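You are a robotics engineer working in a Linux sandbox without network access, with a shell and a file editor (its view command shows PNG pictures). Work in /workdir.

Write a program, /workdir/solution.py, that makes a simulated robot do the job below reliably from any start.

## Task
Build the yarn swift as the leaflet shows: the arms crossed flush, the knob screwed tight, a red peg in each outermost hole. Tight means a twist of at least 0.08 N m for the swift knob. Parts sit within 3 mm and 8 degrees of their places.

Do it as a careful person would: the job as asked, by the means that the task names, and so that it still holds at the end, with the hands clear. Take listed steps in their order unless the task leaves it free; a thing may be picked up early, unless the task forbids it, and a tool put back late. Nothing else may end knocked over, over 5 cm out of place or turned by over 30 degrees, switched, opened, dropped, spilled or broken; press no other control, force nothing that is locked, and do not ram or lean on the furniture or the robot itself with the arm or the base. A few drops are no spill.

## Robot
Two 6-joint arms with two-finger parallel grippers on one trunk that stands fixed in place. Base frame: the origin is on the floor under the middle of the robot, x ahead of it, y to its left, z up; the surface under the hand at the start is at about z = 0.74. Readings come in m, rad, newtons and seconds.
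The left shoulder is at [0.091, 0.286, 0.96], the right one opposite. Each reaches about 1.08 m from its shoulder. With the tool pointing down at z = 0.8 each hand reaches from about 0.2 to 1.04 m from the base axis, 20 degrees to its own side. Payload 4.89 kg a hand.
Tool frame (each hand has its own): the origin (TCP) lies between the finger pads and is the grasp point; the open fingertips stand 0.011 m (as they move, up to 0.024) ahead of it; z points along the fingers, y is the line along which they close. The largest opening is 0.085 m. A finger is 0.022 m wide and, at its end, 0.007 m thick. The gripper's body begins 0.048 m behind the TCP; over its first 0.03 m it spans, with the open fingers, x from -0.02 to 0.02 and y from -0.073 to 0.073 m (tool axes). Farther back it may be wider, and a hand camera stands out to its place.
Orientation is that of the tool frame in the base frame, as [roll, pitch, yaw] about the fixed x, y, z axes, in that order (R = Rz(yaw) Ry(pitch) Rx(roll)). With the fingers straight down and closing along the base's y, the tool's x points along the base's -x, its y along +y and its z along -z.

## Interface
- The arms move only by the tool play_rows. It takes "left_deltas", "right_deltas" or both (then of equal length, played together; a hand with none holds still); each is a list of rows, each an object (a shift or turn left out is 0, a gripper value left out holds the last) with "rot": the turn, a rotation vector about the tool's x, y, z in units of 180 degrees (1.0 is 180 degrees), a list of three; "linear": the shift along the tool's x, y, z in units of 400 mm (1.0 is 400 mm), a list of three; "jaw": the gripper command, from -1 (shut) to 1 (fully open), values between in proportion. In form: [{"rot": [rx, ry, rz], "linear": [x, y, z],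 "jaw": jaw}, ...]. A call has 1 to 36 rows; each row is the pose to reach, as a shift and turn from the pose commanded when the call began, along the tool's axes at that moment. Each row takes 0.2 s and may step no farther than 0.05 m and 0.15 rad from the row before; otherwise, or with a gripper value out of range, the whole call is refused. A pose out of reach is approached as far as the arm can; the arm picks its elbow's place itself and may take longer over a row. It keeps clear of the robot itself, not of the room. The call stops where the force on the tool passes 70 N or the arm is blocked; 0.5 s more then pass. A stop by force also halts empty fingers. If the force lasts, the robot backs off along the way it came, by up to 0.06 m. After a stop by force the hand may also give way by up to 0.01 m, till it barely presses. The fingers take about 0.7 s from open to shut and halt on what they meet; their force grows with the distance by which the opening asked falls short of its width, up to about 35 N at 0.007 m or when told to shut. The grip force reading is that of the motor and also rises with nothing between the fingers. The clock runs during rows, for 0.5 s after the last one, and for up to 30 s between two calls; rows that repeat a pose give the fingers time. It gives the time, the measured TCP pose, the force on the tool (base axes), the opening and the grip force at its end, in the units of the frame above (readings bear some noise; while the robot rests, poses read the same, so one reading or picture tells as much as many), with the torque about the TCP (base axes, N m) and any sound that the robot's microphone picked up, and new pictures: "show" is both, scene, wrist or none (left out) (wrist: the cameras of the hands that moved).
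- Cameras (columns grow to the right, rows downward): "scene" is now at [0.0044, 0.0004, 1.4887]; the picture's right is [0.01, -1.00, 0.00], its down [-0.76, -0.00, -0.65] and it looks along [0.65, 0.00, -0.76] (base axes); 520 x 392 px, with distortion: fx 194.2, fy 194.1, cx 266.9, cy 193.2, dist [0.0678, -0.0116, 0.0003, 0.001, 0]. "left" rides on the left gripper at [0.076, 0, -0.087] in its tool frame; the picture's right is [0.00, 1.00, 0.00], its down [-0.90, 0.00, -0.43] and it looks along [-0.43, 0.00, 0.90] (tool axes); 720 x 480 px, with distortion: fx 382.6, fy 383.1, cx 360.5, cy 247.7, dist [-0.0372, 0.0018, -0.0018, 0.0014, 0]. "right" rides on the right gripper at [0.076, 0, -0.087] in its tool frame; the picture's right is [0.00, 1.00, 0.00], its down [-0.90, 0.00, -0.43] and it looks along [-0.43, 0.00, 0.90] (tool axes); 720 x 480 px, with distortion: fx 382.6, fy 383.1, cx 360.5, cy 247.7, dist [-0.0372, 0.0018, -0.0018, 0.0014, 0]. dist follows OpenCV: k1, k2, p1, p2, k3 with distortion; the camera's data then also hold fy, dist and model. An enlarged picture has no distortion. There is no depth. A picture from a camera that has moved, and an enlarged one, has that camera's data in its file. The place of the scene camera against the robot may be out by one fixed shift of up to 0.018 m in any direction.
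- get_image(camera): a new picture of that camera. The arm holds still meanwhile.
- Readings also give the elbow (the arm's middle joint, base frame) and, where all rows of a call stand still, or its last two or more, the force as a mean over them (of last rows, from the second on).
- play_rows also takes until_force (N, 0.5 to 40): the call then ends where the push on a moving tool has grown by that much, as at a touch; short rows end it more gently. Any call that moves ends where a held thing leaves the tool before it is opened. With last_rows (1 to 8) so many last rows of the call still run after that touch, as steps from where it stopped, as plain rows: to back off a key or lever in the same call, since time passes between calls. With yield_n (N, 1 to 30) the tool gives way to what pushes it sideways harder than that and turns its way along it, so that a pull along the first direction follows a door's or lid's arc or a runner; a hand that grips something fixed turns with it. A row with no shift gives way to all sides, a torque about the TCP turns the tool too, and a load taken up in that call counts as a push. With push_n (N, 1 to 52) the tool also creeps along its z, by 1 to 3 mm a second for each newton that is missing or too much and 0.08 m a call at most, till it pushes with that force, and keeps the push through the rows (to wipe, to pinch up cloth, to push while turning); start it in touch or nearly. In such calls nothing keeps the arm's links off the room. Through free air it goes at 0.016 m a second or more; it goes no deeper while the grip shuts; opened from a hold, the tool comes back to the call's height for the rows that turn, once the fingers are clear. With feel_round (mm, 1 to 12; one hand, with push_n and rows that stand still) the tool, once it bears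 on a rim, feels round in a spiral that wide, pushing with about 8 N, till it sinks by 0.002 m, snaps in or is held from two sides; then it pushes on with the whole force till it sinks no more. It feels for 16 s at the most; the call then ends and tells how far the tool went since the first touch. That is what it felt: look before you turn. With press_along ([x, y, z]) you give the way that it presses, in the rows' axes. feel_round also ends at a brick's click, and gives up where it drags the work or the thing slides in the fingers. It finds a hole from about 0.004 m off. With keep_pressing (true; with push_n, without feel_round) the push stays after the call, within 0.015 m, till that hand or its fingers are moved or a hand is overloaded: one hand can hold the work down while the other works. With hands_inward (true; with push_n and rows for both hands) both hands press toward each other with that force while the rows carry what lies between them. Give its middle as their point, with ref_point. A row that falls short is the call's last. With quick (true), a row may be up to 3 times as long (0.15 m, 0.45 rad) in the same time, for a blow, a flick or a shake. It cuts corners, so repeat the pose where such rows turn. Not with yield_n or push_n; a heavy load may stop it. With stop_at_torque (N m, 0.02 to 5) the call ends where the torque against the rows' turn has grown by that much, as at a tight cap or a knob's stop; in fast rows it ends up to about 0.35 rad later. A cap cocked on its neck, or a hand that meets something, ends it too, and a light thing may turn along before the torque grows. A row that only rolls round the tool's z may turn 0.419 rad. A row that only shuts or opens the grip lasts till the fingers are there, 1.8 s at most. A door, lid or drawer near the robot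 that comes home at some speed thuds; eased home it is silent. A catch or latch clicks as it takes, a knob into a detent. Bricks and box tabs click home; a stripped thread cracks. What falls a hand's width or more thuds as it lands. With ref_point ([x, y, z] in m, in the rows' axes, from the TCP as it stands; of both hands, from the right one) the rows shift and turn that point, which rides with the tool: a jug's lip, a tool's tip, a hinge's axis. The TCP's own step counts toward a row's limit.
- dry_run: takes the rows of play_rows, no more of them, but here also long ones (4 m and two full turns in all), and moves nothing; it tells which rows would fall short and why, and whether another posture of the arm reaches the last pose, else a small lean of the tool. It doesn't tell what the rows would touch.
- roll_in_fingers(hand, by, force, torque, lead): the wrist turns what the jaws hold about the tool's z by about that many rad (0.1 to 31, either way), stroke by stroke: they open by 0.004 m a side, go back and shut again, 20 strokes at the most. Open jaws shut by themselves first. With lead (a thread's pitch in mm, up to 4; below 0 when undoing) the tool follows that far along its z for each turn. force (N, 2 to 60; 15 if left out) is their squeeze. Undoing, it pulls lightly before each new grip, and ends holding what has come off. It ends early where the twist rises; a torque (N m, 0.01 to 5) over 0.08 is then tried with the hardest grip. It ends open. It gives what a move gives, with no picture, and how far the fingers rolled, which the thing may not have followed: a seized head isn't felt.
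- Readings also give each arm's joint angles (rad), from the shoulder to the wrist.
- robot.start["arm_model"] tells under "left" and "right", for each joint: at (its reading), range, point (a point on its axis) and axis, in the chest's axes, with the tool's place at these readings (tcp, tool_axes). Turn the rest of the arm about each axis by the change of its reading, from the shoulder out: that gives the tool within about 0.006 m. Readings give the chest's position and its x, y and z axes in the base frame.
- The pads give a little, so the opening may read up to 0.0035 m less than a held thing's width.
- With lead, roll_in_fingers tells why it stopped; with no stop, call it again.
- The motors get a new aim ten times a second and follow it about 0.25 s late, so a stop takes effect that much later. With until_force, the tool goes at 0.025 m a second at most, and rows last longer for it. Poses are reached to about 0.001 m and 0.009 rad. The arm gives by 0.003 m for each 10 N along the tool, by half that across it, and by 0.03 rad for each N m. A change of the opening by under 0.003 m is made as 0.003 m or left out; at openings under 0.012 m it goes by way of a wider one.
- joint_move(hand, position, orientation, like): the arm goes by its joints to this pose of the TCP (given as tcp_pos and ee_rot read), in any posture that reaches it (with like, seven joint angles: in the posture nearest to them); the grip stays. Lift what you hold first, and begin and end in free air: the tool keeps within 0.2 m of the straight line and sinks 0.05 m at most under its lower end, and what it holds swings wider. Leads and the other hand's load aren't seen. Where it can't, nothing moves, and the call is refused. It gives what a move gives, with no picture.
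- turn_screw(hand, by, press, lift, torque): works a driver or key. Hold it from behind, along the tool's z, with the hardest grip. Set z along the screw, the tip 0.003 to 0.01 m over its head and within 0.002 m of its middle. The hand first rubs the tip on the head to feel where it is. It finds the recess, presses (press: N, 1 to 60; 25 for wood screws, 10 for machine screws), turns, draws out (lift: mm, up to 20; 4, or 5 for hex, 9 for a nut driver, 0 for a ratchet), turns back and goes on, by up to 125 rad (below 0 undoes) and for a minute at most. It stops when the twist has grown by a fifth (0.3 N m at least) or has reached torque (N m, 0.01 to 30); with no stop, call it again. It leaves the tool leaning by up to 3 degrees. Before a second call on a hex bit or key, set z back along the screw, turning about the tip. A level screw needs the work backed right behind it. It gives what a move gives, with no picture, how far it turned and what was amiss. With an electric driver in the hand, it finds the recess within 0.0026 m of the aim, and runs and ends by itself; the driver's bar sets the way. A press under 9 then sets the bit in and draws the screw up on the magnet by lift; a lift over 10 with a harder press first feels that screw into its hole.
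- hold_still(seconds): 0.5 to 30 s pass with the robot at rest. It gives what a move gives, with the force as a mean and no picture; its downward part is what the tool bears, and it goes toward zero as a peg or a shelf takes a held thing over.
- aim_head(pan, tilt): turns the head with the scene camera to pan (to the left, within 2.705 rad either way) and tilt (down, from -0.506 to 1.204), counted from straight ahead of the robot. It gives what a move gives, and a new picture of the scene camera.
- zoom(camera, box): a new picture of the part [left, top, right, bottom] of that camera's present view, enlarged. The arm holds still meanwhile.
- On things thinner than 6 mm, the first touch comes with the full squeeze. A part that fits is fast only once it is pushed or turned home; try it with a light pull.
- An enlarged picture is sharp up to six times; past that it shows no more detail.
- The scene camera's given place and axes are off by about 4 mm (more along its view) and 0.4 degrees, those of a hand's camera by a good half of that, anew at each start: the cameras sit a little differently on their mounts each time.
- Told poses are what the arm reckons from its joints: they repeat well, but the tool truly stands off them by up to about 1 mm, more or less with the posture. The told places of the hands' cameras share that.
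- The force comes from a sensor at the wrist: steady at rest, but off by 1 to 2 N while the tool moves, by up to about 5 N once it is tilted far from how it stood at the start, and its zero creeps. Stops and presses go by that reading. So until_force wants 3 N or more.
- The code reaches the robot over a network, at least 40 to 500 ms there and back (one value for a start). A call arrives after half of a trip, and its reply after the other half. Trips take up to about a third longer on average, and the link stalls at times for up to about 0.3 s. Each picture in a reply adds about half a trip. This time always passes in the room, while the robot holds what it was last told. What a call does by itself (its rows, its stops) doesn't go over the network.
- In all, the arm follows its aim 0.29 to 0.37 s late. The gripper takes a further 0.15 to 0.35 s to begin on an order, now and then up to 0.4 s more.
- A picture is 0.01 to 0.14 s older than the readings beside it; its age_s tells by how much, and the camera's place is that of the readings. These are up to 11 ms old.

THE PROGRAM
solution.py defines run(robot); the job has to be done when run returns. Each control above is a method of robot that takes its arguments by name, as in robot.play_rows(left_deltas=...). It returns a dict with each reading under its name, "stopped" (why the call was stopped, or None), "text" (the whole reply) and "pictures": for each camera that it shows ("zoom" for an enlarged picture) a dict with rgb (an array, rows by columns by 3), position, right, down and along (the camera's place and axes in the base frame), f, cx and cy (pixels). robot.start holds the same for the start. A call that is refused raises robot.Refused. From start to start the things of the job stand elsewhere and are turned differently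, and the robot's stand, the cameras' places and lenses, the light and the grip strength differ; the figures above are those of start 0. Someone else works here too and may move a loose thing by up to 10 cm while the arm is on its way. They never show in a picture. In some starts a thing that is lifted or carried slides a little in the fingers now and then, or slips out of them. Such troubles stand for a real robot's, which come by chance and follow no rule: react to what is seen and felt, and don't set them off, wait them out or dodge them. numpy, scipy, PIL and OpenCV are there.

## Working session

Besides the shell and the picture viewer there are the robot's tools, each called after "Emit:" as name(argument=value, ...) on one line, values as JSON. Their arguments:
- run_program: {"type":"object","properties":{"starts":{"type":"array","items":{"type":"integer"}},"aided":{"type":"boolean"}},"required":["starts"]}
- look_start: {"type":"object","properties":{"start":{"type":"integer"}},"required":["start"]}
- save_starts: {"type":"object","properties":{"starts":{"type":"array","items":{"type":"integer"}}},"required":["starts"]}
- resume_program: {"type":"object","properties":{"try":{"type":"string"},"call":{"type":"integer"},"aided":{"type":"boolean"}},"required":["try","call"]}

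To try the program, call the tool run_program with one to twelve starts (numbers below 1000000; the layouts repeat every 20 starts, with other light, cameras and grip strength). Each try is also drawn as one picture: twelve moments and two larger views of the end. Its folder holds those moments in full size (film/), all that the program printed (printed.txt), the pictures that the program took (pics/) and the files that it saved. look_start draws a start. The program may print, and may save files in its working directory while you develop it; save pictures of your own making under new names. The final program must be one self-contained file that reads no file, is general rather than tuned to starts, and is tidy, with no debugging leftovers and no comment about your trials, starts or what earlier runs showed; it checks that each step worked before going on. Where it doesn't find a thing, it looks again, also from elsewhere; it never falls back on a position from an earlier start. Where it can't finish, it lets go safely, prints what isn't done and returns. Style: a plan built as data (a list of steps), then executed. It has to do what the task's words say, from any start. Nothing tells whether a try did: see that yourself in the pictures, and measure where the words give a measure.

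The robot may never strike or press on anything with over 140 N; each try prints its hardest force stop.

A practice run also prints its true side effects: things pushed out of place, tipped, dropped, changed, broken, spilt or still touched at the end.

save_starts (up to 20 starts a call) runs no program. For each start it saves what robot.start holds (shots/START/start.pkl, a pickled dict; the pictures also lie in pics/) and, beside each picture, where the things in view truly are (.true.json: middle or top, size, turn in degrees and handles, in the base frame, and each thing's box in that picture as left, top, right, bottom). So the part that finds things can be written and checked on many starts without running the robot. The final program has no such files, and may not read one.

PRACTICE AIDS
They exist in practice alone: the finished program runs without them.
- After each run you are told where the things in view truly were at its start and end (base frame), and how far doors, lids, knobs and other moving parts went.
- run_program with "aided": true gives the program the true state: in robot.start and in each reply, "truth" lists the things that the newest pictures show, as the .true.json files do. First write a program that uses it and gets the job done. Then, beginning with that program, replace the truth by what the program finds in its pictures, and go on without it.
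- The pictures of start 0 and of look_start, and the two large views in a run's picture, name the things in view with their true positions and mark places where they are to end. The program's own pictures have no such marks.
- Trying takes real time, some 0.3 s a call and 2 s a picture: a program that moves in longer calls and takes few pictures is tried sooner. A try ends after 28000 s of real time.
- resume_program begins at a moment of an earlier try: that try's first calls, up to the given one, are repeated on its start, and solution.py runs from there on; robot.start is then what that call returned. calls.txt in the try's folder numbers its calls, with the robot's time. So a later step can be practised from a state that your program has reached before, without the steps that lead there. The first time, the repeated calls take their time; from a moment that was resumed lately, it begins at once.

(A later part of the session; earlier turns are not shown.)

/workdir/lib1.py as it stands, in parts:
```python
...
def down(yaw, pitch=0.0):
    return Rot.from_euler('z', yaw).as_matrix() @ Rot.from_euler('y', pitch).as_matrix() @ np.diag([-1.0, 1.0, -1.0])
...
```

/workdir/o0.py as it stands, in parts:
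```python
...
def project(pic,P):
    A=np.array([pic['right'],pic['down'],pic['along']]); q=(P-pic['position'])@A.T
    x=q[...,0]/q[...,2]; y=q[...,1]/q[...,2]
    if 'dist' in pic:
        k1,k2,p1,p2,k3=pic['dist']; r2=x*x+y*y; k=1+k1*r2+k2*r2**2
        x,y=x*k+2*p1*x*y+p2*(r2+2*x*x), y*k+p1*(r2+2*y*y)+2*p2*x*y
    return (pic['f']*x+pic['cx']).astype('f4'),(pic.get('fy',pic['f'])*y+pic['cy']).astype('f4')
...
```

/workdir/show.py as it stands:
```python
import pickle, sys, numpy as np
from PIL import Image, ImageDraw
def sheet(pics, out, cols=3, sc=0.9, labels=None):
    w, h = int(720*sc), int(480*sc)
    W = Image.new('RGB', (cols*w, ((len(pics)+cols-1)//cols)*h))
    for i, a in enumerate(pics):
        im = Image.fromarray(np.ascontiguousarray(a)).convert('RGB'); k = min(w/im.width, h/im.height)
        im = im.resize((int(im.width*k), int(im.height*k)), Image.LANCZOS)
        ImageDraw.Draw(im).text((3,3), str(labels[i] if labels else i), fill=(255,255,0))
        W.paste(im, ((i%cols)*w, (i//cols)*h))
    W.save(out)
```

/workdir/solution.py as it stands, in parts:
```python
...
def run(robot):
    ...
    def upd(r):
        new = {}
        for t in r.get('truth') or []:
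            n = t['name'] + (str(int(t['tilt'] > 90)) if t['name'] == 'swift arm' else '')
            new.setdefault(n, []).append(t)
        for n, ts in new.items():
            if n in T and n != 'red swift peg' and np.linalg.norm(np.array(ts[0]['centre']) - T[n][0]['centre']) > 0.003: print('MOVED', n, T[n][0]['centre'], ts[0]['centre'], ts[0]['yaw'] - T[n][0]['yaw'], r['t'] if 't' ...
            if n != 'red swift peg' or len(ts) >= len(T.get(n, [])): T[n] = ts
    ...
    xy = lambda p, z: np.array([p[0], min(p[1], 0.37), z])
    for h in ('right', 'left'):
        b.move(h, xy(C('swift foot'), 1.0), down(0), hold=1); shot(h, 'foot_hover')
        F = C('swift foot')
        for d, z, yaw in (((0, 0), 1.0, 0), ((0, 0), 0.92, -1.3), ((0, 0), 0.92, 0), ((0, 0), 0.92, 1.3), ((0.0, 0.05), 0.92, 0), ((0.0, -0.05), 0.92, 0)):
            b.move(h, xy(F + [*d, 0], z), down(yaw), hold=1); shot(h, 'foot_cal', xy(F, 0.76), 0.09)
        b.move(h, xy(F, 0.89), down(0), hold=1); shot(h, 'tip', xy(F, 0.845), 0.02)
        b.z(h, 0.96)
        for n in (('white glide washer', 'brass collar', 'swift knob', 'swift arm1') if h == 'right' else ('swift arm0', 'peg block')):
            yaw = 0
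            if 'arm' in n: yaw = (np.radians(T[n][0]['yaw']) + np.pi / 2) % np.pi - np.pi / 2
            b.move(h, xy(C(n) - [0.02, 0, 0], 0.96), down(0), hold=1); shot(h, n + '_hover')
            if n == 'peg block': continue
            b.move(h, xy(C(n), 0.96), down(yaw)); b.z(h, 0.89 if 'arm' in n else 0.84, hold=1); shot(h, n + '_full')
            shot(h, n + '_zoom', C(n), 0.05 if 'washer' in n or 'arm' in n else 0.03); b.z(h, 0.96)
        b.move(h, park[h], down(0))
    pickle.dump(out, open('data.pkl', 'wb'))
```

View /workdir/pics/a.png

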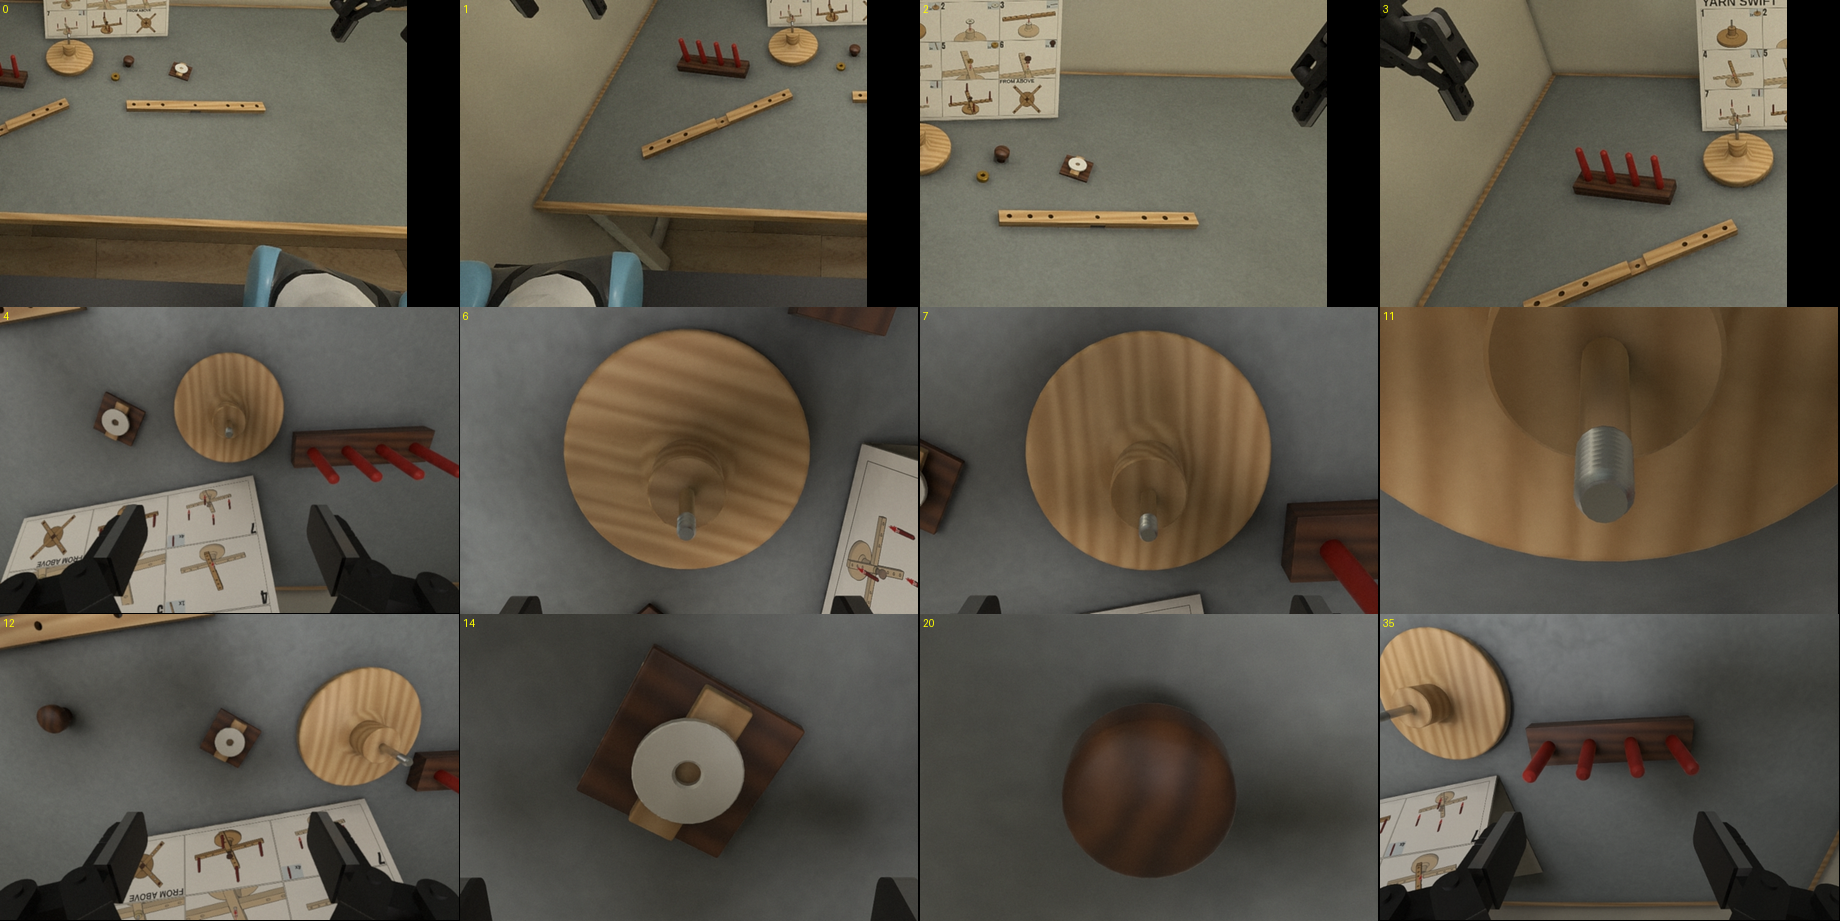

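```bash
mkdir -p /workdir/src; cd /workdir; cat > src/a_head.py <<'EOF'
"""Builds the yarn swift: washer, both arms, collar and knob on the foot's spindle, then four pegs.

The head camera maps the table. Each hand's camera is calibrated on the foot and then measures
every part on the table, again in the fingers, and the place where it is to go. Lengths are in m.
"""
from dataclasses import dataclass

import cv2
import numpy as np
from scipy import ndimage
from scipy.optimize import least_squares
from scipy.spatial.transform import Rotation

TABLE = 0.74
UP = np.array([0.0, 0.0, 1.0])


class Trouble(Exception):
    """A step did not work out; it may be tried again."""


# ---------------------------------------------------------------- poses (4 x 4 matrices)

def pose(position=(0, 0, 0), rotation=np.eye(3)):
    result = np.eye(4)
    result[:3, :3], result[:3, 3] = rotation, position
    return result


def turn(vector):
    return Rotation.from_rotvec(vector).as_matrix()


def turn_between(a, b):
    """The rotation vector that takes pose a to pose b, in a's axes."""
    return Rotation.from_matrix(a[:3, :3].T @ b[:3, :3]).as_rotvec()


def upright(x, y, z, yaw=0.0):
    return pose((x, y, z), turn(yaw * UP))


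def downward(position, yaw, pitch=0.0):
    """A tool pose with the fingers down. At yaw 0 the camera is on the robot's side."""
    return pose(position, turn(yaw * UP) @ turn((0, pitch, 0)) @ np.diag([-1.0, 1.0, -1.0]))


def shifted(frame, shift):
    return pose(frame[:3, 3] + shift, frame[:3, :3])


def at_height(frame, z):
    return shifted(frame, (z - frame[2, 3]) * UP)


def apply(frame, points):
    return np.asarray(points) @ frame[:3, :3].T + frame[:3, 3]


def inverse(frame):
    return pose(-frame[:3, :3].T @ frame[:3, 3], frame[:3, :3].T)


def yaw_of(frame):
    return np.arctan2(-frame[0, 1], frame[1, 1])


def wrap(angle, period=2 * np.pi):
    return (angle + period / 2) % period - period / 2


def heading(angle):
    return np.array([np.cos(angle), np.sin(angle), 0.0])


def apart(a, b):
    """The distance of two poses, seen from above."""
    return np.linalg.norm(a[:2, 3] - b[:2, 3])


EOF
cat > src/b_shapes.py <<'EOF'
# ---------------------------------------------------------------- shapes of the parts

def ring(radius, z, x=0.0, count=48):
    """Points and tangents of a level circle."""
    angle = np.linspace(0, 2 * np.pi, count, endpoint=False)
    cos, sin = np.cos(angle), np.sin(angle)
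    return (np.column_stack([x + radius * cos, radius * sin, np.full(count, z)]),
            np.column_stack([-sin, cos, np.zeros(count)]))


def line(start, end, spacing):
    """Points and tangents of a straight edge."""
    start, end = np.array(start, float), np.array(end, float)
    length = np.linalg.norm(end - start)
    count = max(1, round(length / spacing))
    share = (np.arange(count)[:, None] + 0.5) / count
    return start + share * (end - start), np.tile((end - start) / length, (count, 1))


def joined(edges):
    return np.vstack([edge[0] for edge in edges]), np.vstack([edge[1] for edge in edges])


def block_points(low, high, spacing=0.006):
    axes = [np.linspace(a, b, max(2, int((b - a) / spacing) + 1)) for a, b in zip(low, high)]
    return np.stack(np.meshgrid(*axes), -1).reshape(-1, 3)


class Turned:
    """A round part, given by its profile (radius, height in mm) and the rims on its top."""

    def __init__(self, profile, rims=(), spacing=0.001):
        profile = np.array(profile, float) / 1000
        self.profile = np.vstack([[0, profile[0, 1]], profile, [0, profile[-1, 1]]])
        self.rims = [ring(r / 1000, z / 1000, count=24) for r, z in rims]
        self.spacing = spacing
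        self.radius, self.height = profile.max(0)

    def radius_at(self, z):
        return np.interp(z, self.profile[:, 1], self.profile[:, 0], left=0, right=0)

    def outline(self, eye):
        """Points and tangents of the edges that show from eye, in the part's own axes."""
        start, step = self.profile[:-1], np.diff(self.profile, axis=0)
        outward = np.column_stack([step[:, 1], -step[:, 0]])
        offset = outward[:, 1] * (eye[2] - start[:, 1]) - outward[:, 0] * start[:, 0]
        reach, bearing = np.hypot(eye[0], eye[1]), np.arctan2(eye[1], eye[0])
        edges = []
        for face in range(1, len(start)):
            (radius, z), end = start[face], self.profile[face + 1]
            points, tangents = ring(radius, z, count=max(12, int(2 * np.pi * radius / self.spacing)))
            toward = points[:, :2] @ eye[:2] / radius
            before, after = (outward[k, 0] * toward + offset[k] > 0 for k in (face - 1, face))
            edges.append((points[before != after], tangents[before != after]))
            if abs(offset[face]) < abs(outward[face, 0] * reach):
                half = np.arccos(-offset[face] / (outward[face, 0] * reach))
                for side in (heading(bearing - half), heading(bearing + half)):
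                    edges.append(line(radius * side + z * UP, end[0] * side + end[1] * UP, self.spacing))
        points, tangents = joined(edges)
        sight = (eye - points) / np.linalg.norm(eye - points, axis=1, keepdims=True)
        ahead = points[:, None] + sight[:, None] * np.linspace(0.001, 0.06, 40)[:, None]
        inside = np.hypot(ahead[..., 0], ahead[..., 1]) < self.radius_at(ahead[..., 2]) - 0.0001
        shown = ~inside.any(1)
        return joined([(points[shown], tangents[shown])] + self.rims)

    def body(self):
        heights = np.linspace(1e-5, self.height - 1e-5, int(self.height / 0.006) + 2)
        return np.vstack([ring(r, z, count=max(8, int(r * 800)))[0]
                          for r, z in zip(self.radius_at(heights), heights)])


class Slat:
    """A swift arm, or the stretch of it between two distances from its middle."""
    length, width, height, notch, outer_hole = 0.38, 0.028, 0.016, 0.0286, 0.17

    def __init__(self, notch_up, start=-0.19, end=0.19, spacing=0.004, bore=True):
        side, half, top = self.width / 2, self.length / 2, self.height
        edges = [line((-half, y, top), (half, y, top), spacing) for y in (-side, side)]
        points, tangents = joined(edges)
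        kept = np.abs(points[:, 0]) > self.notch / 2 + 0.003
        edges = [(points[kept], tangents[kept])]
        edges += [line((x, -side, top), (x, side, top), spacing) for x in (-half, half)]
        edges += [ring(0.00525, top, sign * x, 32) for x in (0.09, 0.13, self.outer_hole) for sign in (-1, 1)]
        if bore:
            edges.append(ring(0.00445, top / 2 if notch_up else top))
        points, tangents = joined(edges)
        kept = (points[:, 0] >= start) & (points[:, 0] <= end)
        self.edges = points[kept], tangents[kept]

    def outline(self, eye):
        return self.edges

    def body(self):
        half = np.array([self.length / 2, self.width / 2, 0])
        return block_points(-half, half + self.height * UP, 0.008)


FOOT = Turned([(74, 0), (75, 1), (75, 15), (72, 18)], spacing=0.003)
THREAD = Turned([(4, 102), (4, 112.8), (2.8, 114)], spacing=0.0004)
WASHER = Turned([(18.5, 0), (19, 0.5), (19, 3.5), (18.5, 4)], rims=[(4.4, 3)])
COLLAR = Turned([(12, 0), (13, 1), (13, 11), (12, 12)])
KNOB = Turned([(10, 0), (10, 14), (17, 19), (17, 28), (15, 31.5), (10, 34)])
PEG = Turned([(3.8, 0), (5, 1.5), (5, 14.99), (8, 15), (8, 95), (4, 101)])


EOF
cat > src/c_view.py <<'EOF'
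# ---------------------------------------------------------------- pictures and edge fits

@dataclass
class Fit:
    """A shape's pose as found in a picture, and the share of its edges that were seen there."""
    pose: np.ndarray
    support: float
    points: np.ndarray = None
    pixels: np.ndarray = None
    normals: np.ndarray = None


class View:
    """A picture with its camera; mount is the correction (shift, turn) of the camera's told pose."""

    def __init__(self, picture, mount=np.zeros(6), hides=None):
        self.rgb = picture["rgb"]
        axes = Rotation.from_matrix(np.column_stack([picture[k] for k in ("right", "down", "along")]))
        self.told = pose(picture["position"], axes.as_matrix())
        self.focal = np.array([picture["f"], picture.get("fy", picture["f"])])
        self.centre = np.array([picture["cx"], picture["cy"]])
        self.size = np.array(self.rgb.shape[1::-1])
        self.distortion = picture.get("dist")
        self.hides = hides or (lambda points, eye: np.zeros(len(points), bool))
        self.correct(mount)

    def correct(self, mount):
        self.camera = self.told @ pose(mount[:3], turn(mount[3:]))
        self.eye = self.camera[:3, 3]

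    def project(self, points):
        local = (points - self.eye) @ self.camera[:3, :3]
        flat = np.clip(local[..., :2] / np.maximum(local[..., 2:], 1e-3), -2, 2)
        if self.distortion is not None:
            k1, k2, p1, p2, k3 = self.distortion
            x, y = flat[..., 0], flat[..., 1]
            r2 = x * x + y * y
            gain = 1 + r2 * (k1 + r2 * (k2 + r2 * k3))
            flat = np.stack([x * gain + 2 * p1 * x * y + p2 * (r2 + 2 * x * x),
                             y * gain + 2 * p2 * x * y + p1 * (r2 + 2 * y * y)], -1)
        return flat * self.focal + self.centre

    def within(self, pixels, margin=1):
        return ((pixels >= margin) & (pixels <= self.size - 1 - margin)).all(-1)

    def sample(self, pixels, image=None):
        pixels = pixels.astype(np.float32)
        return cv2.remap(self.rgb if image is None else image, pixels[..., 0], pixels[..., 1],
                         cv2.INTER_LINEAR, borderMode=cv2.BORDER_REPLICATE)

    def pixels_per_metre(self, point):
        return self.focal[0] / np.linalg.norm(point - self.eye)

    def box_round(self, point, radius):
        """The part of the picture to enlarge, to see everything within radius of point."""
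        half = self.size / self.size[1] * radius * self.pixels_per_metre(point)
        half = np.clip(half, self.size / 12, self.size / 2)
        middle = np.clip(self.project(point), half, self.size - half)
        return [int(round(v)) for v in (*(middle - half), *(middle + half))]

    def edges(self, shape, place):
        """The shape's edge points in sight (its own axes), their pixels and their normals there."""
        points, tangents = shape.outline(apply(inverse(place), self.eye))
        world = apply(place, points)
        pixels = self.project(world)
        along = self.project(apply(place, points + 1e-4 * tangents)) - pixels
        normals = along[:, ::-1] * (1, -1) / (np.linalg.norm(along, axis=1, keepdims=True) + 1e-12)
        shown = self.within(pixels, 3) & ~self.hides(world, self.eye)
        return points[shown], pixels[shown], normals[shown]

    def smoothed(self, blur):
        return cv2.GaussianBlur(self.rgb.astype(np.float32), (0, 0), blur)

    def search(self, shape, places, grain):
        """The place, out of many about grain apart, where the shape's edges show best."""
        middle = places[len(places) // 2]
        points, _, normals = self.edges(shape, middle)
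        if len(points) < 12:
            return middle
        points, normals = (a[::len(a) // 150 + 1] for a in (points, normals))
        blur = max(1.2, 0.4 * grain * self.pixels_per_metre(apply(middle, points.mean(0))))
        image = colour_contrast(self.smoothed(blur))
        places = np.array(places)
        pixels = self.project(np.einsum("kij,nj->kni", places[:, :3, :3], points) + places[:, None, :3, 3])
        across = [self.sample(pixels + k * blur * normals, image) for k in (-3, -1, 1, 3)]
        sharp = 1.5 * (across[2] - across[1]) - 0.5 * (across[3] - across[0])
        strength = np.linalg.norm(sharp, axis=-1) * self.within(pixels)
        return places[np.argmax((strength / (strength + 0.1)).sum(1))]

    def match(self, shape, place, reach):
        """The sharpest edge within reach (pixels) of each of the shape's edge points."""
        points, pixels, normals = self.edges(shape, place)
        if len(points) < 12:
            return Fit(place, 0.0)
        steps = np.arange(-reach - 1.5, reach + 1.6, 0.5)
        colours = self.sample(pixels[:, None] + steps[:, None] * normals[:, None], self.smoothed(1.2))
        change = np.linalg.norm(colours[:, 4:] - colours[:, :-4], axis=-1)
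        contrast = colour_contrast(colours)
        contrast = np.linalg.norm(contrast[:, 4:] - contrast[:, :-4], axis=-1)[:, 1:-1]
        before, here, after = change[:, :-2], change[:, 1:-1], change[:, 2:]
        peak = (here >= before) & (here > after) & (here > 2.5)
        steps = steps[3:-3]
        best = np.argmax(peak * contrast * (1 - 0.5 * (steps / reach) ** 2), axis=1)
        pick = np.arange(len(points)), best
        bend = np.maximum(2 * here[pick] - before[pick] - after[pick], 1e-6)
        offset = steps[best] + 0.25 * (after[pick] - before[pick]) / bend
        found = peak[pick] & (contrast[pick] > 0.04)
        tolerance = max(1.2, 0.0003 * self.pixels_per_metre(apply(place, points.mean(0))))
        support = np.mean(found & (np.abs(offset) < tolerance))
        return Fit(place, support, points[found], (pixels + offset[:, None] * normals)[found], normals[found])

    def misfit(self, fit, place):
        return ((self.project(apply(place, fit.points)) - fit.pixels) * fit.normals).sum(1)

    def fit(self, shape, place, play, prior=None, axes=np.eye(3), reach=0.0015):
        """Refines a shape's pose. play is how far it may shift along and turn about axes from prior."""
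        prior = place if prior is None else prior
        play = np.array(play, float)
        free = play > 0
        start = np.r_[axes.T @ (place[:3, 3] - prior[:3, 3]), axes.T @ prior[:3, :3] @ turn_between(prior, place)]
        values = start[free] / play[free]

        def placed(scaled):
            change = start.copy()
            change[free] = scaled * play[free]
            return pose(prior[:3, 3] + axes @ change[:3], turn(axes @ change[3:]) @ prior[:3, :3])

        widest = reach * self.pixels_per_metre(place[:3, 3])
        for share in (1, 0.6, 0.35, 0.25):
            span = max(3, round(share * widest))
            seen = self.match(shape, place, span)
            if seen.points is None or len(seen.points) < 12:
                return Fit(place, 0.0)
            values = least_squares(
                lambda v: np.r_[softened(self.misfit(seen, placed(v)), span / 4) * 6 / np.sqrt(len(seen.points)), v],
                values, max_nfev=30).x
            place = placed(values)
        return self.match(shape, place, max(4, span))


def softened(errors, scale):
    """Residuals whose squares grow only slowly beyond scale, so that stray edges count little."""
    return np.sign(errors) * scale * np.sqrt(np.log1p((errors / scale) ** 2))


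def colour_contrast(rgb):
    """Brightness, redness and yellowness on log scales; shade changes mostly the first."""
    red, green, blue = np.moveaxis(np.log(rgb.astype(np.float32) + 8), -1, 0)
    return np.stack([0.6 * green, 1.6 * (red - green), 1.6 * (green - blue)], -1)


def nearby(place, axes, ranges, grain, tilts=(0.0,)):
    """Poses on a grid round place: shifted along axes within ranges, tilted about the second axis."""
    steps = [np.arange(-round(r / grain), round(r / grain) + 1) * grain for r in ranges]
    shifts = np.stack(np.meshgrid(*steps), -1).reshape(-1, 3) @ axes.T
    places = np.tile(place, (len(tilts), len(shifts), 1, 1))
    places[..., :3, 3] += shifts
    places[..., :3, :3] = np.array([turn(t * axes[:, 1]) @ place[:3, :3] for t in tilts])[:, None]
    return places.reshape(-1, 4, 4)


EOF
cat > dv.py <<'EOF'
import pickle, glob, sys, time
from show import *
for f in sorted(glob.glob('src/*.py')): exec(compile(open(f).read(), f, 'exec'))
np.set_printoptions(precision=2, suppress=True, linewidth=160)
def overlay(view, shape, fit, img=None, col=(0,255,0)):
    img = view.rgb.copy() if img is None else img
    _, px, _ = view.edges(shape, fit.pose)
    if fit.pixels is not None:
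        for u, v in fit.pixels: cv2.circle(img, (int(u*16), int(v*16)), 16, (255,0,255), -1, cv2.LINE_AA, 4)
    for u, v in px: cv2.circle(img, (int(u*16), int(v*16)), 10, col, -1, cv2.LINE_AA, 4)
    return img
EOF
cat > t1.py <<'EOF'
from dv import *
ims=[]
for s in (20,23,27):
    D=pickle.load(open(f'runs/011_start{s}/data.pkl','rb'))
    for h in ('right','left'):
        ds=[d for d in D if d['hand']==h and d['tag'] in('foot_cal','tip')]
        F=ds[0]['truth']['swift foot'][0]['centre']; place=upright(F[0],F[1],TABLE)
        vs=[View(d['pic']) for d in ds]; obs=[]
        t0=time.time()
        for v in vs[:-1]:
            p=v.search(FOOT,nearby(place,np.eye(3),(0.008,0.008,0),0.001),0.001)
            f=v.fit(FOOT,p,(.005,.005,.005,0,0,0),reach=0.003); obs.append((v,f))
        def res(x):
            r=[]
            for v,f in obs:
                v.correct(x[:6]); r.append(softened(v.misfit(f,upright(x[6],x[7],TABLE)),1)*6/np.sqrt(len(f.points)))
            return np.r_[np.concatenate(r),x[:3]/0.003,x[3:6]/0.005]
        x=least_squares(res,np.r_[np.zeros(6),F[:2]],x_scale=0.001).x
        print(s,h,'mount',x[:6]*1000,'foot',(x[6:]-F[:2])*1000,'supp',np.array([f.support for v,f in obs]),time.time()-t0)
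        place=upright(x[6],x[7],TABLE); a=[];b=[]
        for v in vs:
            v.correct(x[:6])
            f=v.fit(FOOT,place,(.005,.005,.005,0,0,0)); a.append((f.pose[:3,3]-place[:3,3])*1000)
            g=v.fit(THREAD,place,(.002,.002,0,0,0,0)); b.append(np.r_[(g.pose[:2,3]-place[:2,3])*1000,g.support])
            if h=='right' and (v is vs[1] or v is vs[-1]): ims.append(overlay(v,THREAD,g,overlay(v,FOOT,f)))
        print(' rim',*a[:-1]); print(' tip',*b)
L=pickle.load(open('runs/005_start1/log.pkl','rb'))
for i,sh,p in ((6,FOOT,(.645,.051,.74)),(16,KNOB,(.596,-.323,.74)),(24,PEG,(.617,.335,.749))):
    v=View(L[i][2]); f=v.fit(sh,upright(*p),(.003,.003,.003,0,0,0),reach=0.003); ims.append(overlay(v,sh,f)); print(f.pose[:3,3]*1000,f.support)
sheet(ims[:3]+ims[-3:],'pics/a.png',cols=3,sc=0.9)
EOF
python3 t1.py
```

```text
20 right mount [ 1.79 -2.81  5.21  1.15 -2.69  0.84] foot [0.45 0.88] supp [1.   1.   1.   1.   0.98 1.  ] 0.266373872756958
 rim [ 0.03  0.03 -0.39] [-0.1   0.03 -0.12] [-0.   -0.02 -0.07] [-0.06 -0.08  0.14] [ 0.09 -0.03  0.05] [0.06 0.06 0.22]
 tip [-1.4   0.27  0.88] [-0.5   2.1   0.97] [-1.09  0.19  0.47] [-0.7  -0.65  0.59] [-0.01  0.27  0.47] [-0.37 -0.07  0.52] [0.15 0.2  0.49]
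20 left mount [-2.26 -2.24  9.38 -0.72  1.52 -3.58] foot [0.39 0.31] supp [1.   1.   1.   1.   0.89 0.96] 0.23704099655151367
 rim [ 0.05  0.02 -0.63] [-0.05 -0.09 -0.34] [ 0.03  0.14 -0.02] [ 0.01 -0.05  0.12] [ 0.11 -0.43  0.03] [0.05 0.2  0.03]
 tip [-2.09 -0.02  0.97] [ 0.02 -1.35  0.38] [-0.97  0.04  0.61] [-0.59 -2.36  0.9 ] [-0.59 -0.12  0.47] [-1.08 -0.38  0.5 ] [-0.72 -0.22  0.5 ]
23 right mount [ 1.68 -1.41 -0.1   0.13 -0.4  -4.57] foot [-0.27 -0.23] supp [1.   1.   1.   1.   0.99 0.99] 0.23917651176452637
 rim [ 0.06  0.08 -0.6 ] [-0.09  0.02  0.11] [ 0.    0.08 -0.02] [-0.03 -0.07  0.07] [ 0.09 -0.3   0.01] [ 0.12  0.17 -0.2 ]
 tip [-0.28  0.09  0.62] [-0.16  1.41  0.49] [0.04 0.14 0.55] [-0.7  -2.28  0.95] [-0.17  0.04  0.48] [-2.06 -1.13  0.92] [ 0.01 -0.01  0.47]
23 left mount [ 0.65 -2.6   5.91  3.45  4.79  2.37] foot [-0.87 -0.11] supp [1.   0.98 0.99 1.   0.92 0.92] 0.24975085258483887
 rim [ 0.11 -0.04 -0.97] [-0.    0.15  0.17] [ 0.13 -0.1  -0.04] [-0.13  0.06 -0.14] [-0.   -0.42 -0.08] [-0.01  0.18  0.14]
 tip [-1.65 -0.18  0.96] [-0.11 -0.08  0.51] [-0.6  -0.23  0.6 ] [-0.64 -2.16  0.92] [-0.43 -0.13  0.49] [-1.15 -0.81  0.53] [-0.66 -0.37  0.54]
27 right mount [ 0.92 -3.86 -2.26 -0.64  3.92 -0.05] foot [-0.85  1.01] supp [0.99 0.99 1.   1.   0.98 0.93] 0.18098807334899902
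 rim [ 0.05 -0.02 -0.43] [ 0.05  0.01 -0.2 ] [ 0.03 -0.05 -0.03] [-0.03  0.05  0.05] [-0.01 -0.23 -0.06] [-0.01  0.15  0.07]
 tip [-1.42 -0.1   0.88] [-0.53  2.36  0.92] [ 0.09 -0.11  0.47] [ 0.1  -0.46  0.57] [-0.27 -0.02  0.5 ] [-2.26 -1.35  0.98] [ 0.07 -0.27  0.49]
27 left mount [ 0.44 -2.93  3.58 -1.16 -0.37  4.48] foot [-1.31  0.34] supp [1.   0.99 1.   1.   0.89 0.94] 0.1909489631652832
 rim [ 0.07  0.04 -0.7 ] [-0.08  0.05  0.1 ] [ 0.19 -0.01  0.21] [-0.05 -0.01 -0.15] [ 0.08 -0.48 -0.33] [-0.02  0.28 -0.16]
 tip [-1.6   0.08  0.91] [0.1  0.06 0.39] [-0.33  0.07  0.59] [ 0.01 -0.24  0.53] [-0.07 -0.15  0.53] [-0.05  0.2   0.47] [-0.71  0.05  0.55]
[644.14  52.11 746.  ] 0.84375
[ 594.91 -322.05  740.6 ] 0.8786127167630058
[622.69 336.5  743.98] 0.5330578512396694
```

View /workdir/pics/a.png

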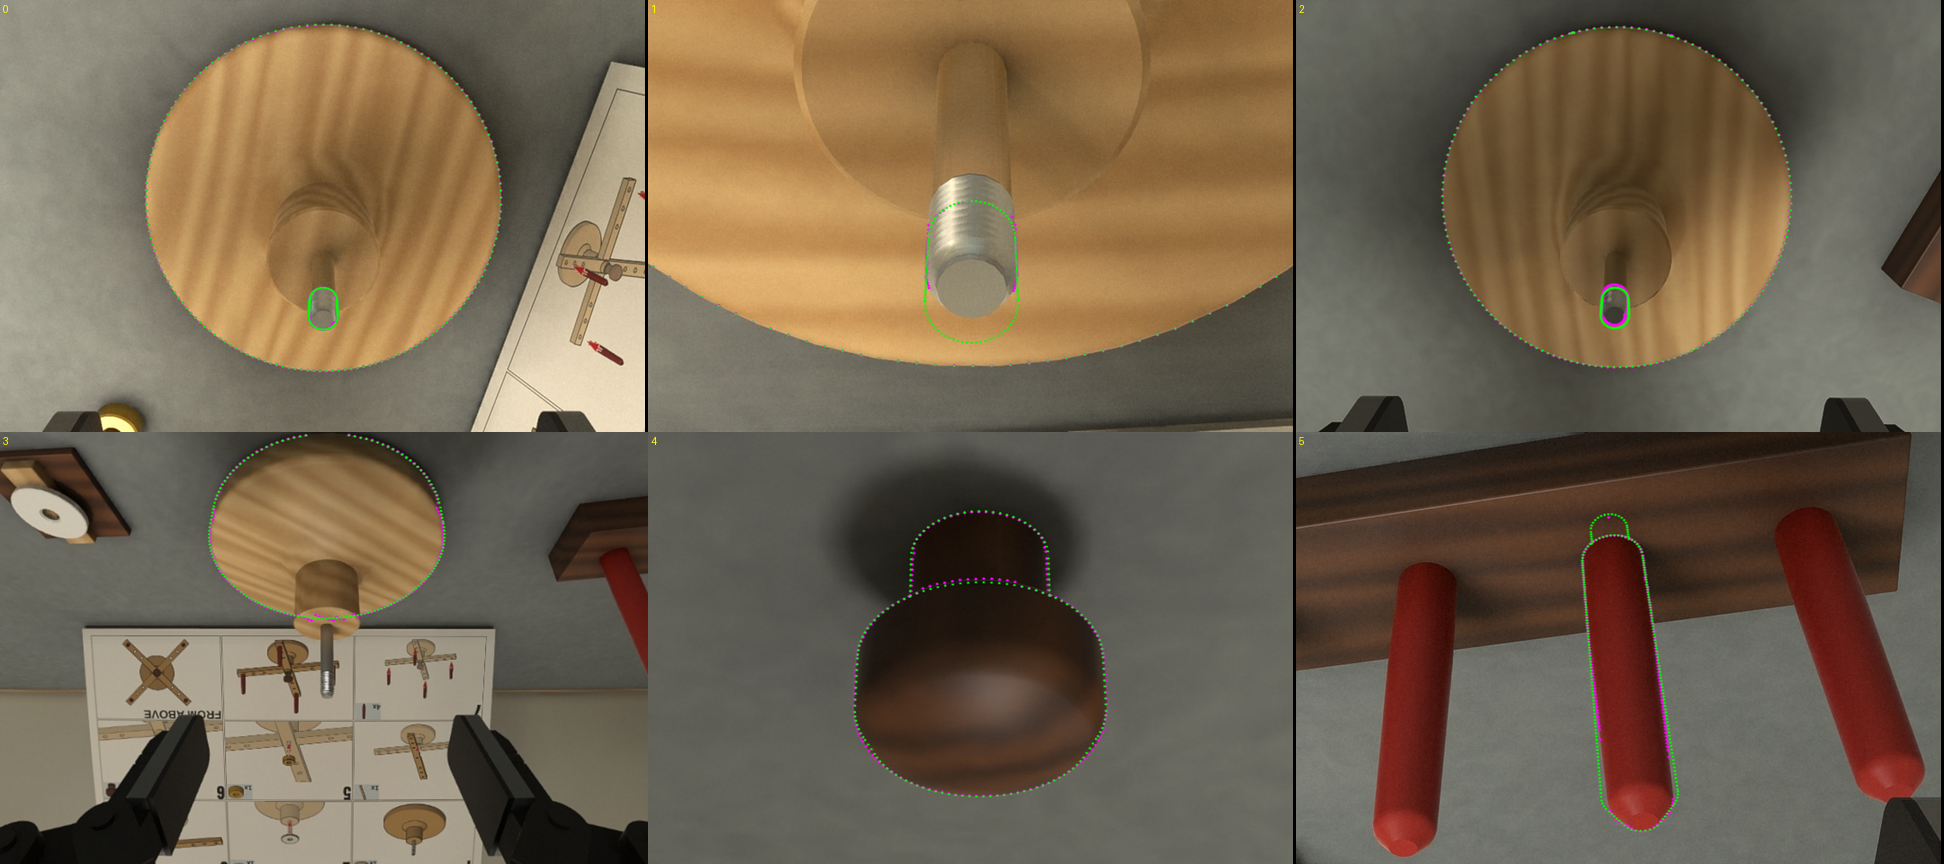

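```bash
cd /workdir; cat > t2.py <<'EOF'
from dv import *
from scipy.spatial import cKDTree
def dist(v, shape, place, px):
    _, m, n = v.edges(shape, place)
    i = cKDTree(m).query(px)[1]
    return ((px - m[i]) * n[i]).sum(1)
sets=[]
for s in (20,23,27):
    D=pickle.load(open(f'runs/011_start{s}/data.pkl','rb'))
    for h in ('right','left'):
        ds=[d for d in D if d['hand']==h and d['tag'] in('foot_cal','tip','white glide washer_hover','peg block_hover','brass collar_hover')]
        F=ds[0]['truth']['swift foot'][0]['centre']
        sets.append(([View(d['pic']) for d in ds],np.array(F[:2]),[d['tag'] for d in ds]))
mk=lambda q:(Turned([(q[0]-1,0),(q[0],1),(q[0],q[1]),(q[0]-q[2],q[1]+q[2])],spacing=0.002),Turned([(q[3],q[4]),(q[3],114-q[6]),(q[5],114)],spacing=0.0003))
q=np.array([75,19,3,4,102,2.8,1.2]); X=np.zeros((6,8))
for it in range(3):
    foot,thr=mk(q); obs=[]
    for k,(vs,F,tags) in enumerate(sets):
        place=upright(*(F+X[k,6:]/1000),TABLE)
        for v,tag in zip(vs,tags):
            v.correct(X[k,:6]/1000)
            if not v.within(v.project(place[:3,3]),40): continue
            for j,sh in enumerate((foot,thr)):
                if j==1 and 'hover' in tag: continue
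                p=v.search(sh,nearby(place,np.eye(3),(0.005,0.005,0),0.0005),0.0005) if it==0 else place
                f=v.fit(sh,p,(.003,.003,.003*(j==0),0,0,0),reach=0.002)
                if f.support>0.6: obs.append((k,v,j,f.pixels[::2]))
    def one(o,shs,x):
        k,v,j,px=o; v.correct(x[:6]/1000)
        return softened(dist(v,shs[j],upright(*(sets[k][1]+x[6:]/1000),TABLE),px),1)*6/np.sqrt(len(px))
    for gn in range(4):
        shs=mk(q); r=[one(o,shs,X[o[0]]) for o in obs]; off=np.r_[0,np.cumsum([len(a) for a in r])]
        J=np.zeros((off[-1],7+48)); e=0.02
        for a in range(7):
            s2=mk(q+e*np.eye(7)[a]); J[:,a]=(np.concatenate([one(o,s2,X[o[0]]) for o in obs])-np.concatenate(r))/e
        for n,o in enumerate(obs):
            for a in range(8): J[off[n]:off[n+1],7+8*o[0]+a]=(one(o,shs,X[o[0]]+e*np.eye(8)[a])-r[n])/e
        W=np.r_[np.zeros(7),np.tile([1/3,1/3,1/3,.2,.2,.2,0,0],6)]; z=np.r_[q,X.ravel()]
        d=-np.linalg.solve(J.T@J+np.diag(W**2+0.05),J.T@np.concatenate(r)+W**2*z); z+=d; q=z[:7]; X=z[7:].reshape(6,8)
    print(it,len(obs),q,np.mean(np.concatenate(r)**2)*len(np.concatenate(r))/len(obs)/36)
print(X)
pickle.dump(X,open('mounts.pkl','wb'))
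EOF
time python3 t2.py
```

```text
0 76 [74.49 17.77  5.16  4.01 99.24  2.8   4.08] 0.5736303775047248
1 77 [ 74.69  18.19   5.66   4.04 100.     2.84   3.86] 0.3878920113619533
2 77 [ 74.66  18.55   6.6    4.06 100.21   2.88   3.8 ] 0.3113549635554502
[[ 1.21 -1.89  2.88 -0.01 -0.62 -0.26  0.34  0.9 ]
 [-2.06 -0.05  7.3   2.37  1.37 -4.11  0.31  0.44]
 [ 1.53  0.23 -2.21  1.02  0.12 -4.54 -0.21 -0.17]
 [ 0.82 -1.36  3.91  3.34  4.34  1.37 -0.9  -0.17]
 [ 1.24 -2.26 -4.38 -0.03  2.8   0.44 -0.73  1.  ]
 [ 0.3  -1.46  1.56 -0.76  0.27  3.99 -1.25  0.35]]
real	0m15.419s
user	0m13.971s
sys	0m1.651s
```

```bash
cd /workdir; python3 - <<'EOF'
s=open('t2.py').read()
s=s.replace("Turned([(q[0]-1,0),(q[0],1),(q[0],q[1]),(q[0]-q[2],q[1]+q[2])],spacing=0.002)","Turned([(q[0]-1,0),(q[0],1)]+[(q[0]-q[2]+q[2]*np.cos(a),q[1]-q[2]+q[2]*np.sin(a)) for a in np.radians([0,22.5,45,67.5,90])],spacing=0.002)")
s=s.replace("q=np.array([75,19,3,4,102,2.8,1.2]); X=np.zeros((6,8))","q=np.array([75,23,6,4,100,2.85,3.8]); X=pickle.load(open('mounts.pkl','rb'))").replace("if it==0 else place","if it==-1 else place").replace("+0.05)","+0.01)").replace("range(3):","range(4):")
s+='''
ims=[]
for o in obs:
    if o[0]==0 and o[2]==0: print(len(o[3]), np.sqrt(np.mean(one(o,shs,X[0])**2)*len(o[3])/36))
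for o in [o for o in obs if o[0]==0][-3:]+[o for o in obs if o[0]==5][-3:]:
    k,v,j,px=o; v.correct(X[k,:6]/1000); pl=upright(*(sets[k][1]+X[k,6:]/1000),TABLE)
    ims.append(overlay(v,shs[1],Fit(pl,0),overlay(v,shs[0],Fit(pl,0,None,px))))
sheet(ims,'pics/a.png',cols=3,sc=0.9)
'''
open('t2b.py','w').write(s)
EOF
python3 t2b.py
```

```text
0 76 [ 74.76  21.08   3.47   4.03 100.07   2.88   3.73] 0.29469343384585006
1 77 [ 74.75  21.21   3.38   4.06 100.37   2.92   3.62] 0.29991444842990356
2 77 [ 74.72  20.94   2.83   4.07 100.51   2.96   3.55] 0.3040514334787267
3 76 [ 74.73  20.83   2.58   4.08 100.64   3.01   3.53] 0.29838027475232826
[[ 1.22 -1.58  2.52  0.48 -0.55 -0.23  0.34  0.93]
 [-2.01  0.05  6.87  2.07  1.04 -3.74  0.32  0.44]
 [ 1.51  0.32 -2.62  0.76  0.22 -4.57 -0.21 -0.18]
 [ 0.84 -1.18  3.43  3.33  4.21  1.56 -0.9  -0.18]
 [ 1.24 -2.21 -4.78 -0.44  2.8   0.5  -0.74  1.01]
 [ 0.3  -1.27  1.15 -0.77  0.25  3.89 -1.23  0.34]]
127 0.25819000837005135
127 0.43022201687912565
127 0.3411645163688296
127 0.5675948502635242
128 0.45255381695315977
128 0.4115097610360935
113 0.838571560224971
```

```bash
cd /workdir; python3 - <<'EOF'
s=open('src/b_shapes.py').read()
s=s.replace("FOOT = Turned([(74, 0), (75, 1), (75, 15), (72, 18)], spacing=0.003)","FOOT = Turned([(73.8, 0), (74.75, 1), (74.75, 17.8), (74.5, 19.1), (73.75, 20.2), (71.4, 21.2)], spacing=0.003)")
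s=s.replace("THREAD = Turned([(4, 102), (4, 112.8), (2.8, 114)], spacing=0.0004)","THREAD = Turned([(4.05, 100.3), (4.05, 110.4), (2.9, 114)], spacing=0.0005)")
open('src/b_shapes.py','w').write(s)
EOF
cat > t3.py <<'EOF'
from dv import *
from scipy.spatial import cKDTree
def dist(v, shape, place, px):
    _, m, n = v.edges(shape, place)
    i = cKDTree(m).query(px)[1]
    return ((px - m[i]) * n[i]).sum(1)
X=pickle.load(open('mounts.pkl','rb'))/1000
L=pickle.load(open('runs/005_start1/log.pkl','rb'))
# start 1, right hand mount
vs=[View(L[i][2]) for i in range(6)]; x=np.r_[np.zeros(6),.645,.051]
for it in range(3):
    obs=[]
    for i,v in enumerate(vs):
        v.correct(x[:6]); sh=THREAD if i%2 else FOOT
        p=v.search(sh,nearby(upright(*x[6:],TABLE),np.eye(3),(0.004,0.004,0),0.0005),0.0005); obs.append((v,v.fit(sh,p,(.003,.003,.003*(1-i%2),0,0,0),reach=0.002)))
    def res(x):
        r=[]
        for v,f in obs:
            v.correct(x[:6]); r.append(softened(v.misfit(f,upright(x[6],x[7],TABLE)),1)*6/np.sqrt(len(f.points)))
        return np.r_[np.concatenate(r),x[:3]/0.004,x[3:6]/0.005]
    x=least_squares(res,x,x_scale=0.001).x
print('start1',x*1000,[round(f.support,2) for v,f in obs]); m1=x[:6]
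DD={s:pickle.load(open(f'runs/011_start{s}/data.pkl','rb')) for s in (20,23,27)}
def shapefit(mk,q,groups,z,name,reach=0.0015):
    # groups: list of (views, xy guess)
    q=np.array(q,float); P=[np.array(g[1],float) for g in groups]
    for it in range(3):
        sh=mk(q); obs=[]
        for k,(vs,_) in enumerate(groups):
            for v in vs:
                p=v.search(sh,nearby(upright(*P[k],z),np.eye(3),(0.003,0.003,0),0.0005),0.0005)
                f=v.fit(sh,p,(.003,.003,0.001,0,0,0),reach=reach)
                if f.support>0.3: obs.append((k,v,f.pixels))
        q0=q.copy()
        def res(y):
            sh=mk(y[:len(q)]); xy=y[len(q):].reshape(-1,2)/1000
            return np.r_[np.concatenate([softened(dist(v,sh,upright(*(P[k]+xy[k]),z),px),1.5)*6/np.sqrt(len(px)) for k,v,px in obs]),(y[:len(q)]-q0)/2]
        y=np.r_[q,np.zeros(2*len(P))]
        for gn in range(5):
            r=res(y); J=np.column_stack([(res(y+0.02*e)-r)/0.02 for e in np.eye(len(y))]); y=y-np.linalg.solve(J.T@J+0.3*np.eye(len(y)),J.T@r)
        q=y[:len(q)]; P=[p+d/1000 for p,d in zip(P,y[len(q):].reshape(-1,2))]
    print(name,q,len(obs),np.sqrt(np.sum(r**2)/36/len(obs)))
    return [overlay(v,mk(q),Fit(upright(*P[k],z),0,None,px)) for k,v,px in obs]
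def grp(name,hand=0,tags=('_hover','_zoom')):
    out=[]
    for k,s in enumerate((20,23,27)):
        ds=[d for d in DD[s] if d['tag'] in [name+t for t in tags]]
        out.append(([View(d['pic'],X[2*k+hand,:6]) for d in ds],ds[-1]['truth'][name][0]['centre'][:2]))
    return out
ims=[]
ims+=shapefit(lambda q:Turned([(q[0],0),(q[0],q[1]),(q[2],q[3]),(q[2],q[4]),(q[5],q[6]),(q[7],34)]),[10,14,17,19,28,15,31.5,10],grp('swift knob')+[([View(L[i][2],m1) for i in (14,15,16)],(.596,-.323))],.74,'knob')[-2:]
ims+=shapefit(lambda q:Turned([(q[0]-q[1],0),(q[0],q[1]),(q[0],12-q[1]),(q[0]-q[1],12)]),[13,1],grp('brass collar')+[([View(L[i][2],m1) for i in (11,12,13)],(.328,-.138))],.74,'collar')[-1:]
ims+=shapefit(lambda q:Turned([(q[0]-q[1],0),(q[0],q[1]),(q[0],4-q[1]),(q[0]-q[1],4)],rims=[(q[2],q[3])]),[19,.5,4.4,3],grp('white glide washer')+[([View(L[i][2],m1) for i in (8,9,10)],(.608,-.11))],.753,'washer')[-2:-1]
g=[]
for k,s in enumerate((20,23,27)):
    d=[d for d in DD[s] if d['tag']=='peg block_hover'][0]
    for t in d['truth']['red swift peg']: g.append(([View(d['pic'],X[2*k+1,:6])],t['centre'][:2]))
ims+=shapefit(lambda q:Turned([(q[0],15),(q[1],q[2]),(q[3],101)]),[8,7.5,95,4],g,.749,'peg',0.002)[-1:]
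sheet(ims,'pics/a.png',cols=3,sc=0.9)
EOF
python3 t3.py
```

```text
start1 [ -1.46  -2.53   2.04  -3.15   1.52   0.76 645.48  51.41] [np.float64(1.0), np.float64(0.93), np.float64(1.0), np.float64(0.99), np.float64(0.92), np.float64(0.98)]
knob [ 9.94 13.95 16.87 19.85 28.06 15.08 31.39 10.  ] 9 1.1963054030998805
collar [12.93  1.1 ] 9 0.9867364458265894
washer [19.    0.9   4.44  2.53] 9 0.8276096743431848
peg [ 8.28  6.64 94.75  2.8 ] 12 0.38937911146742166
```

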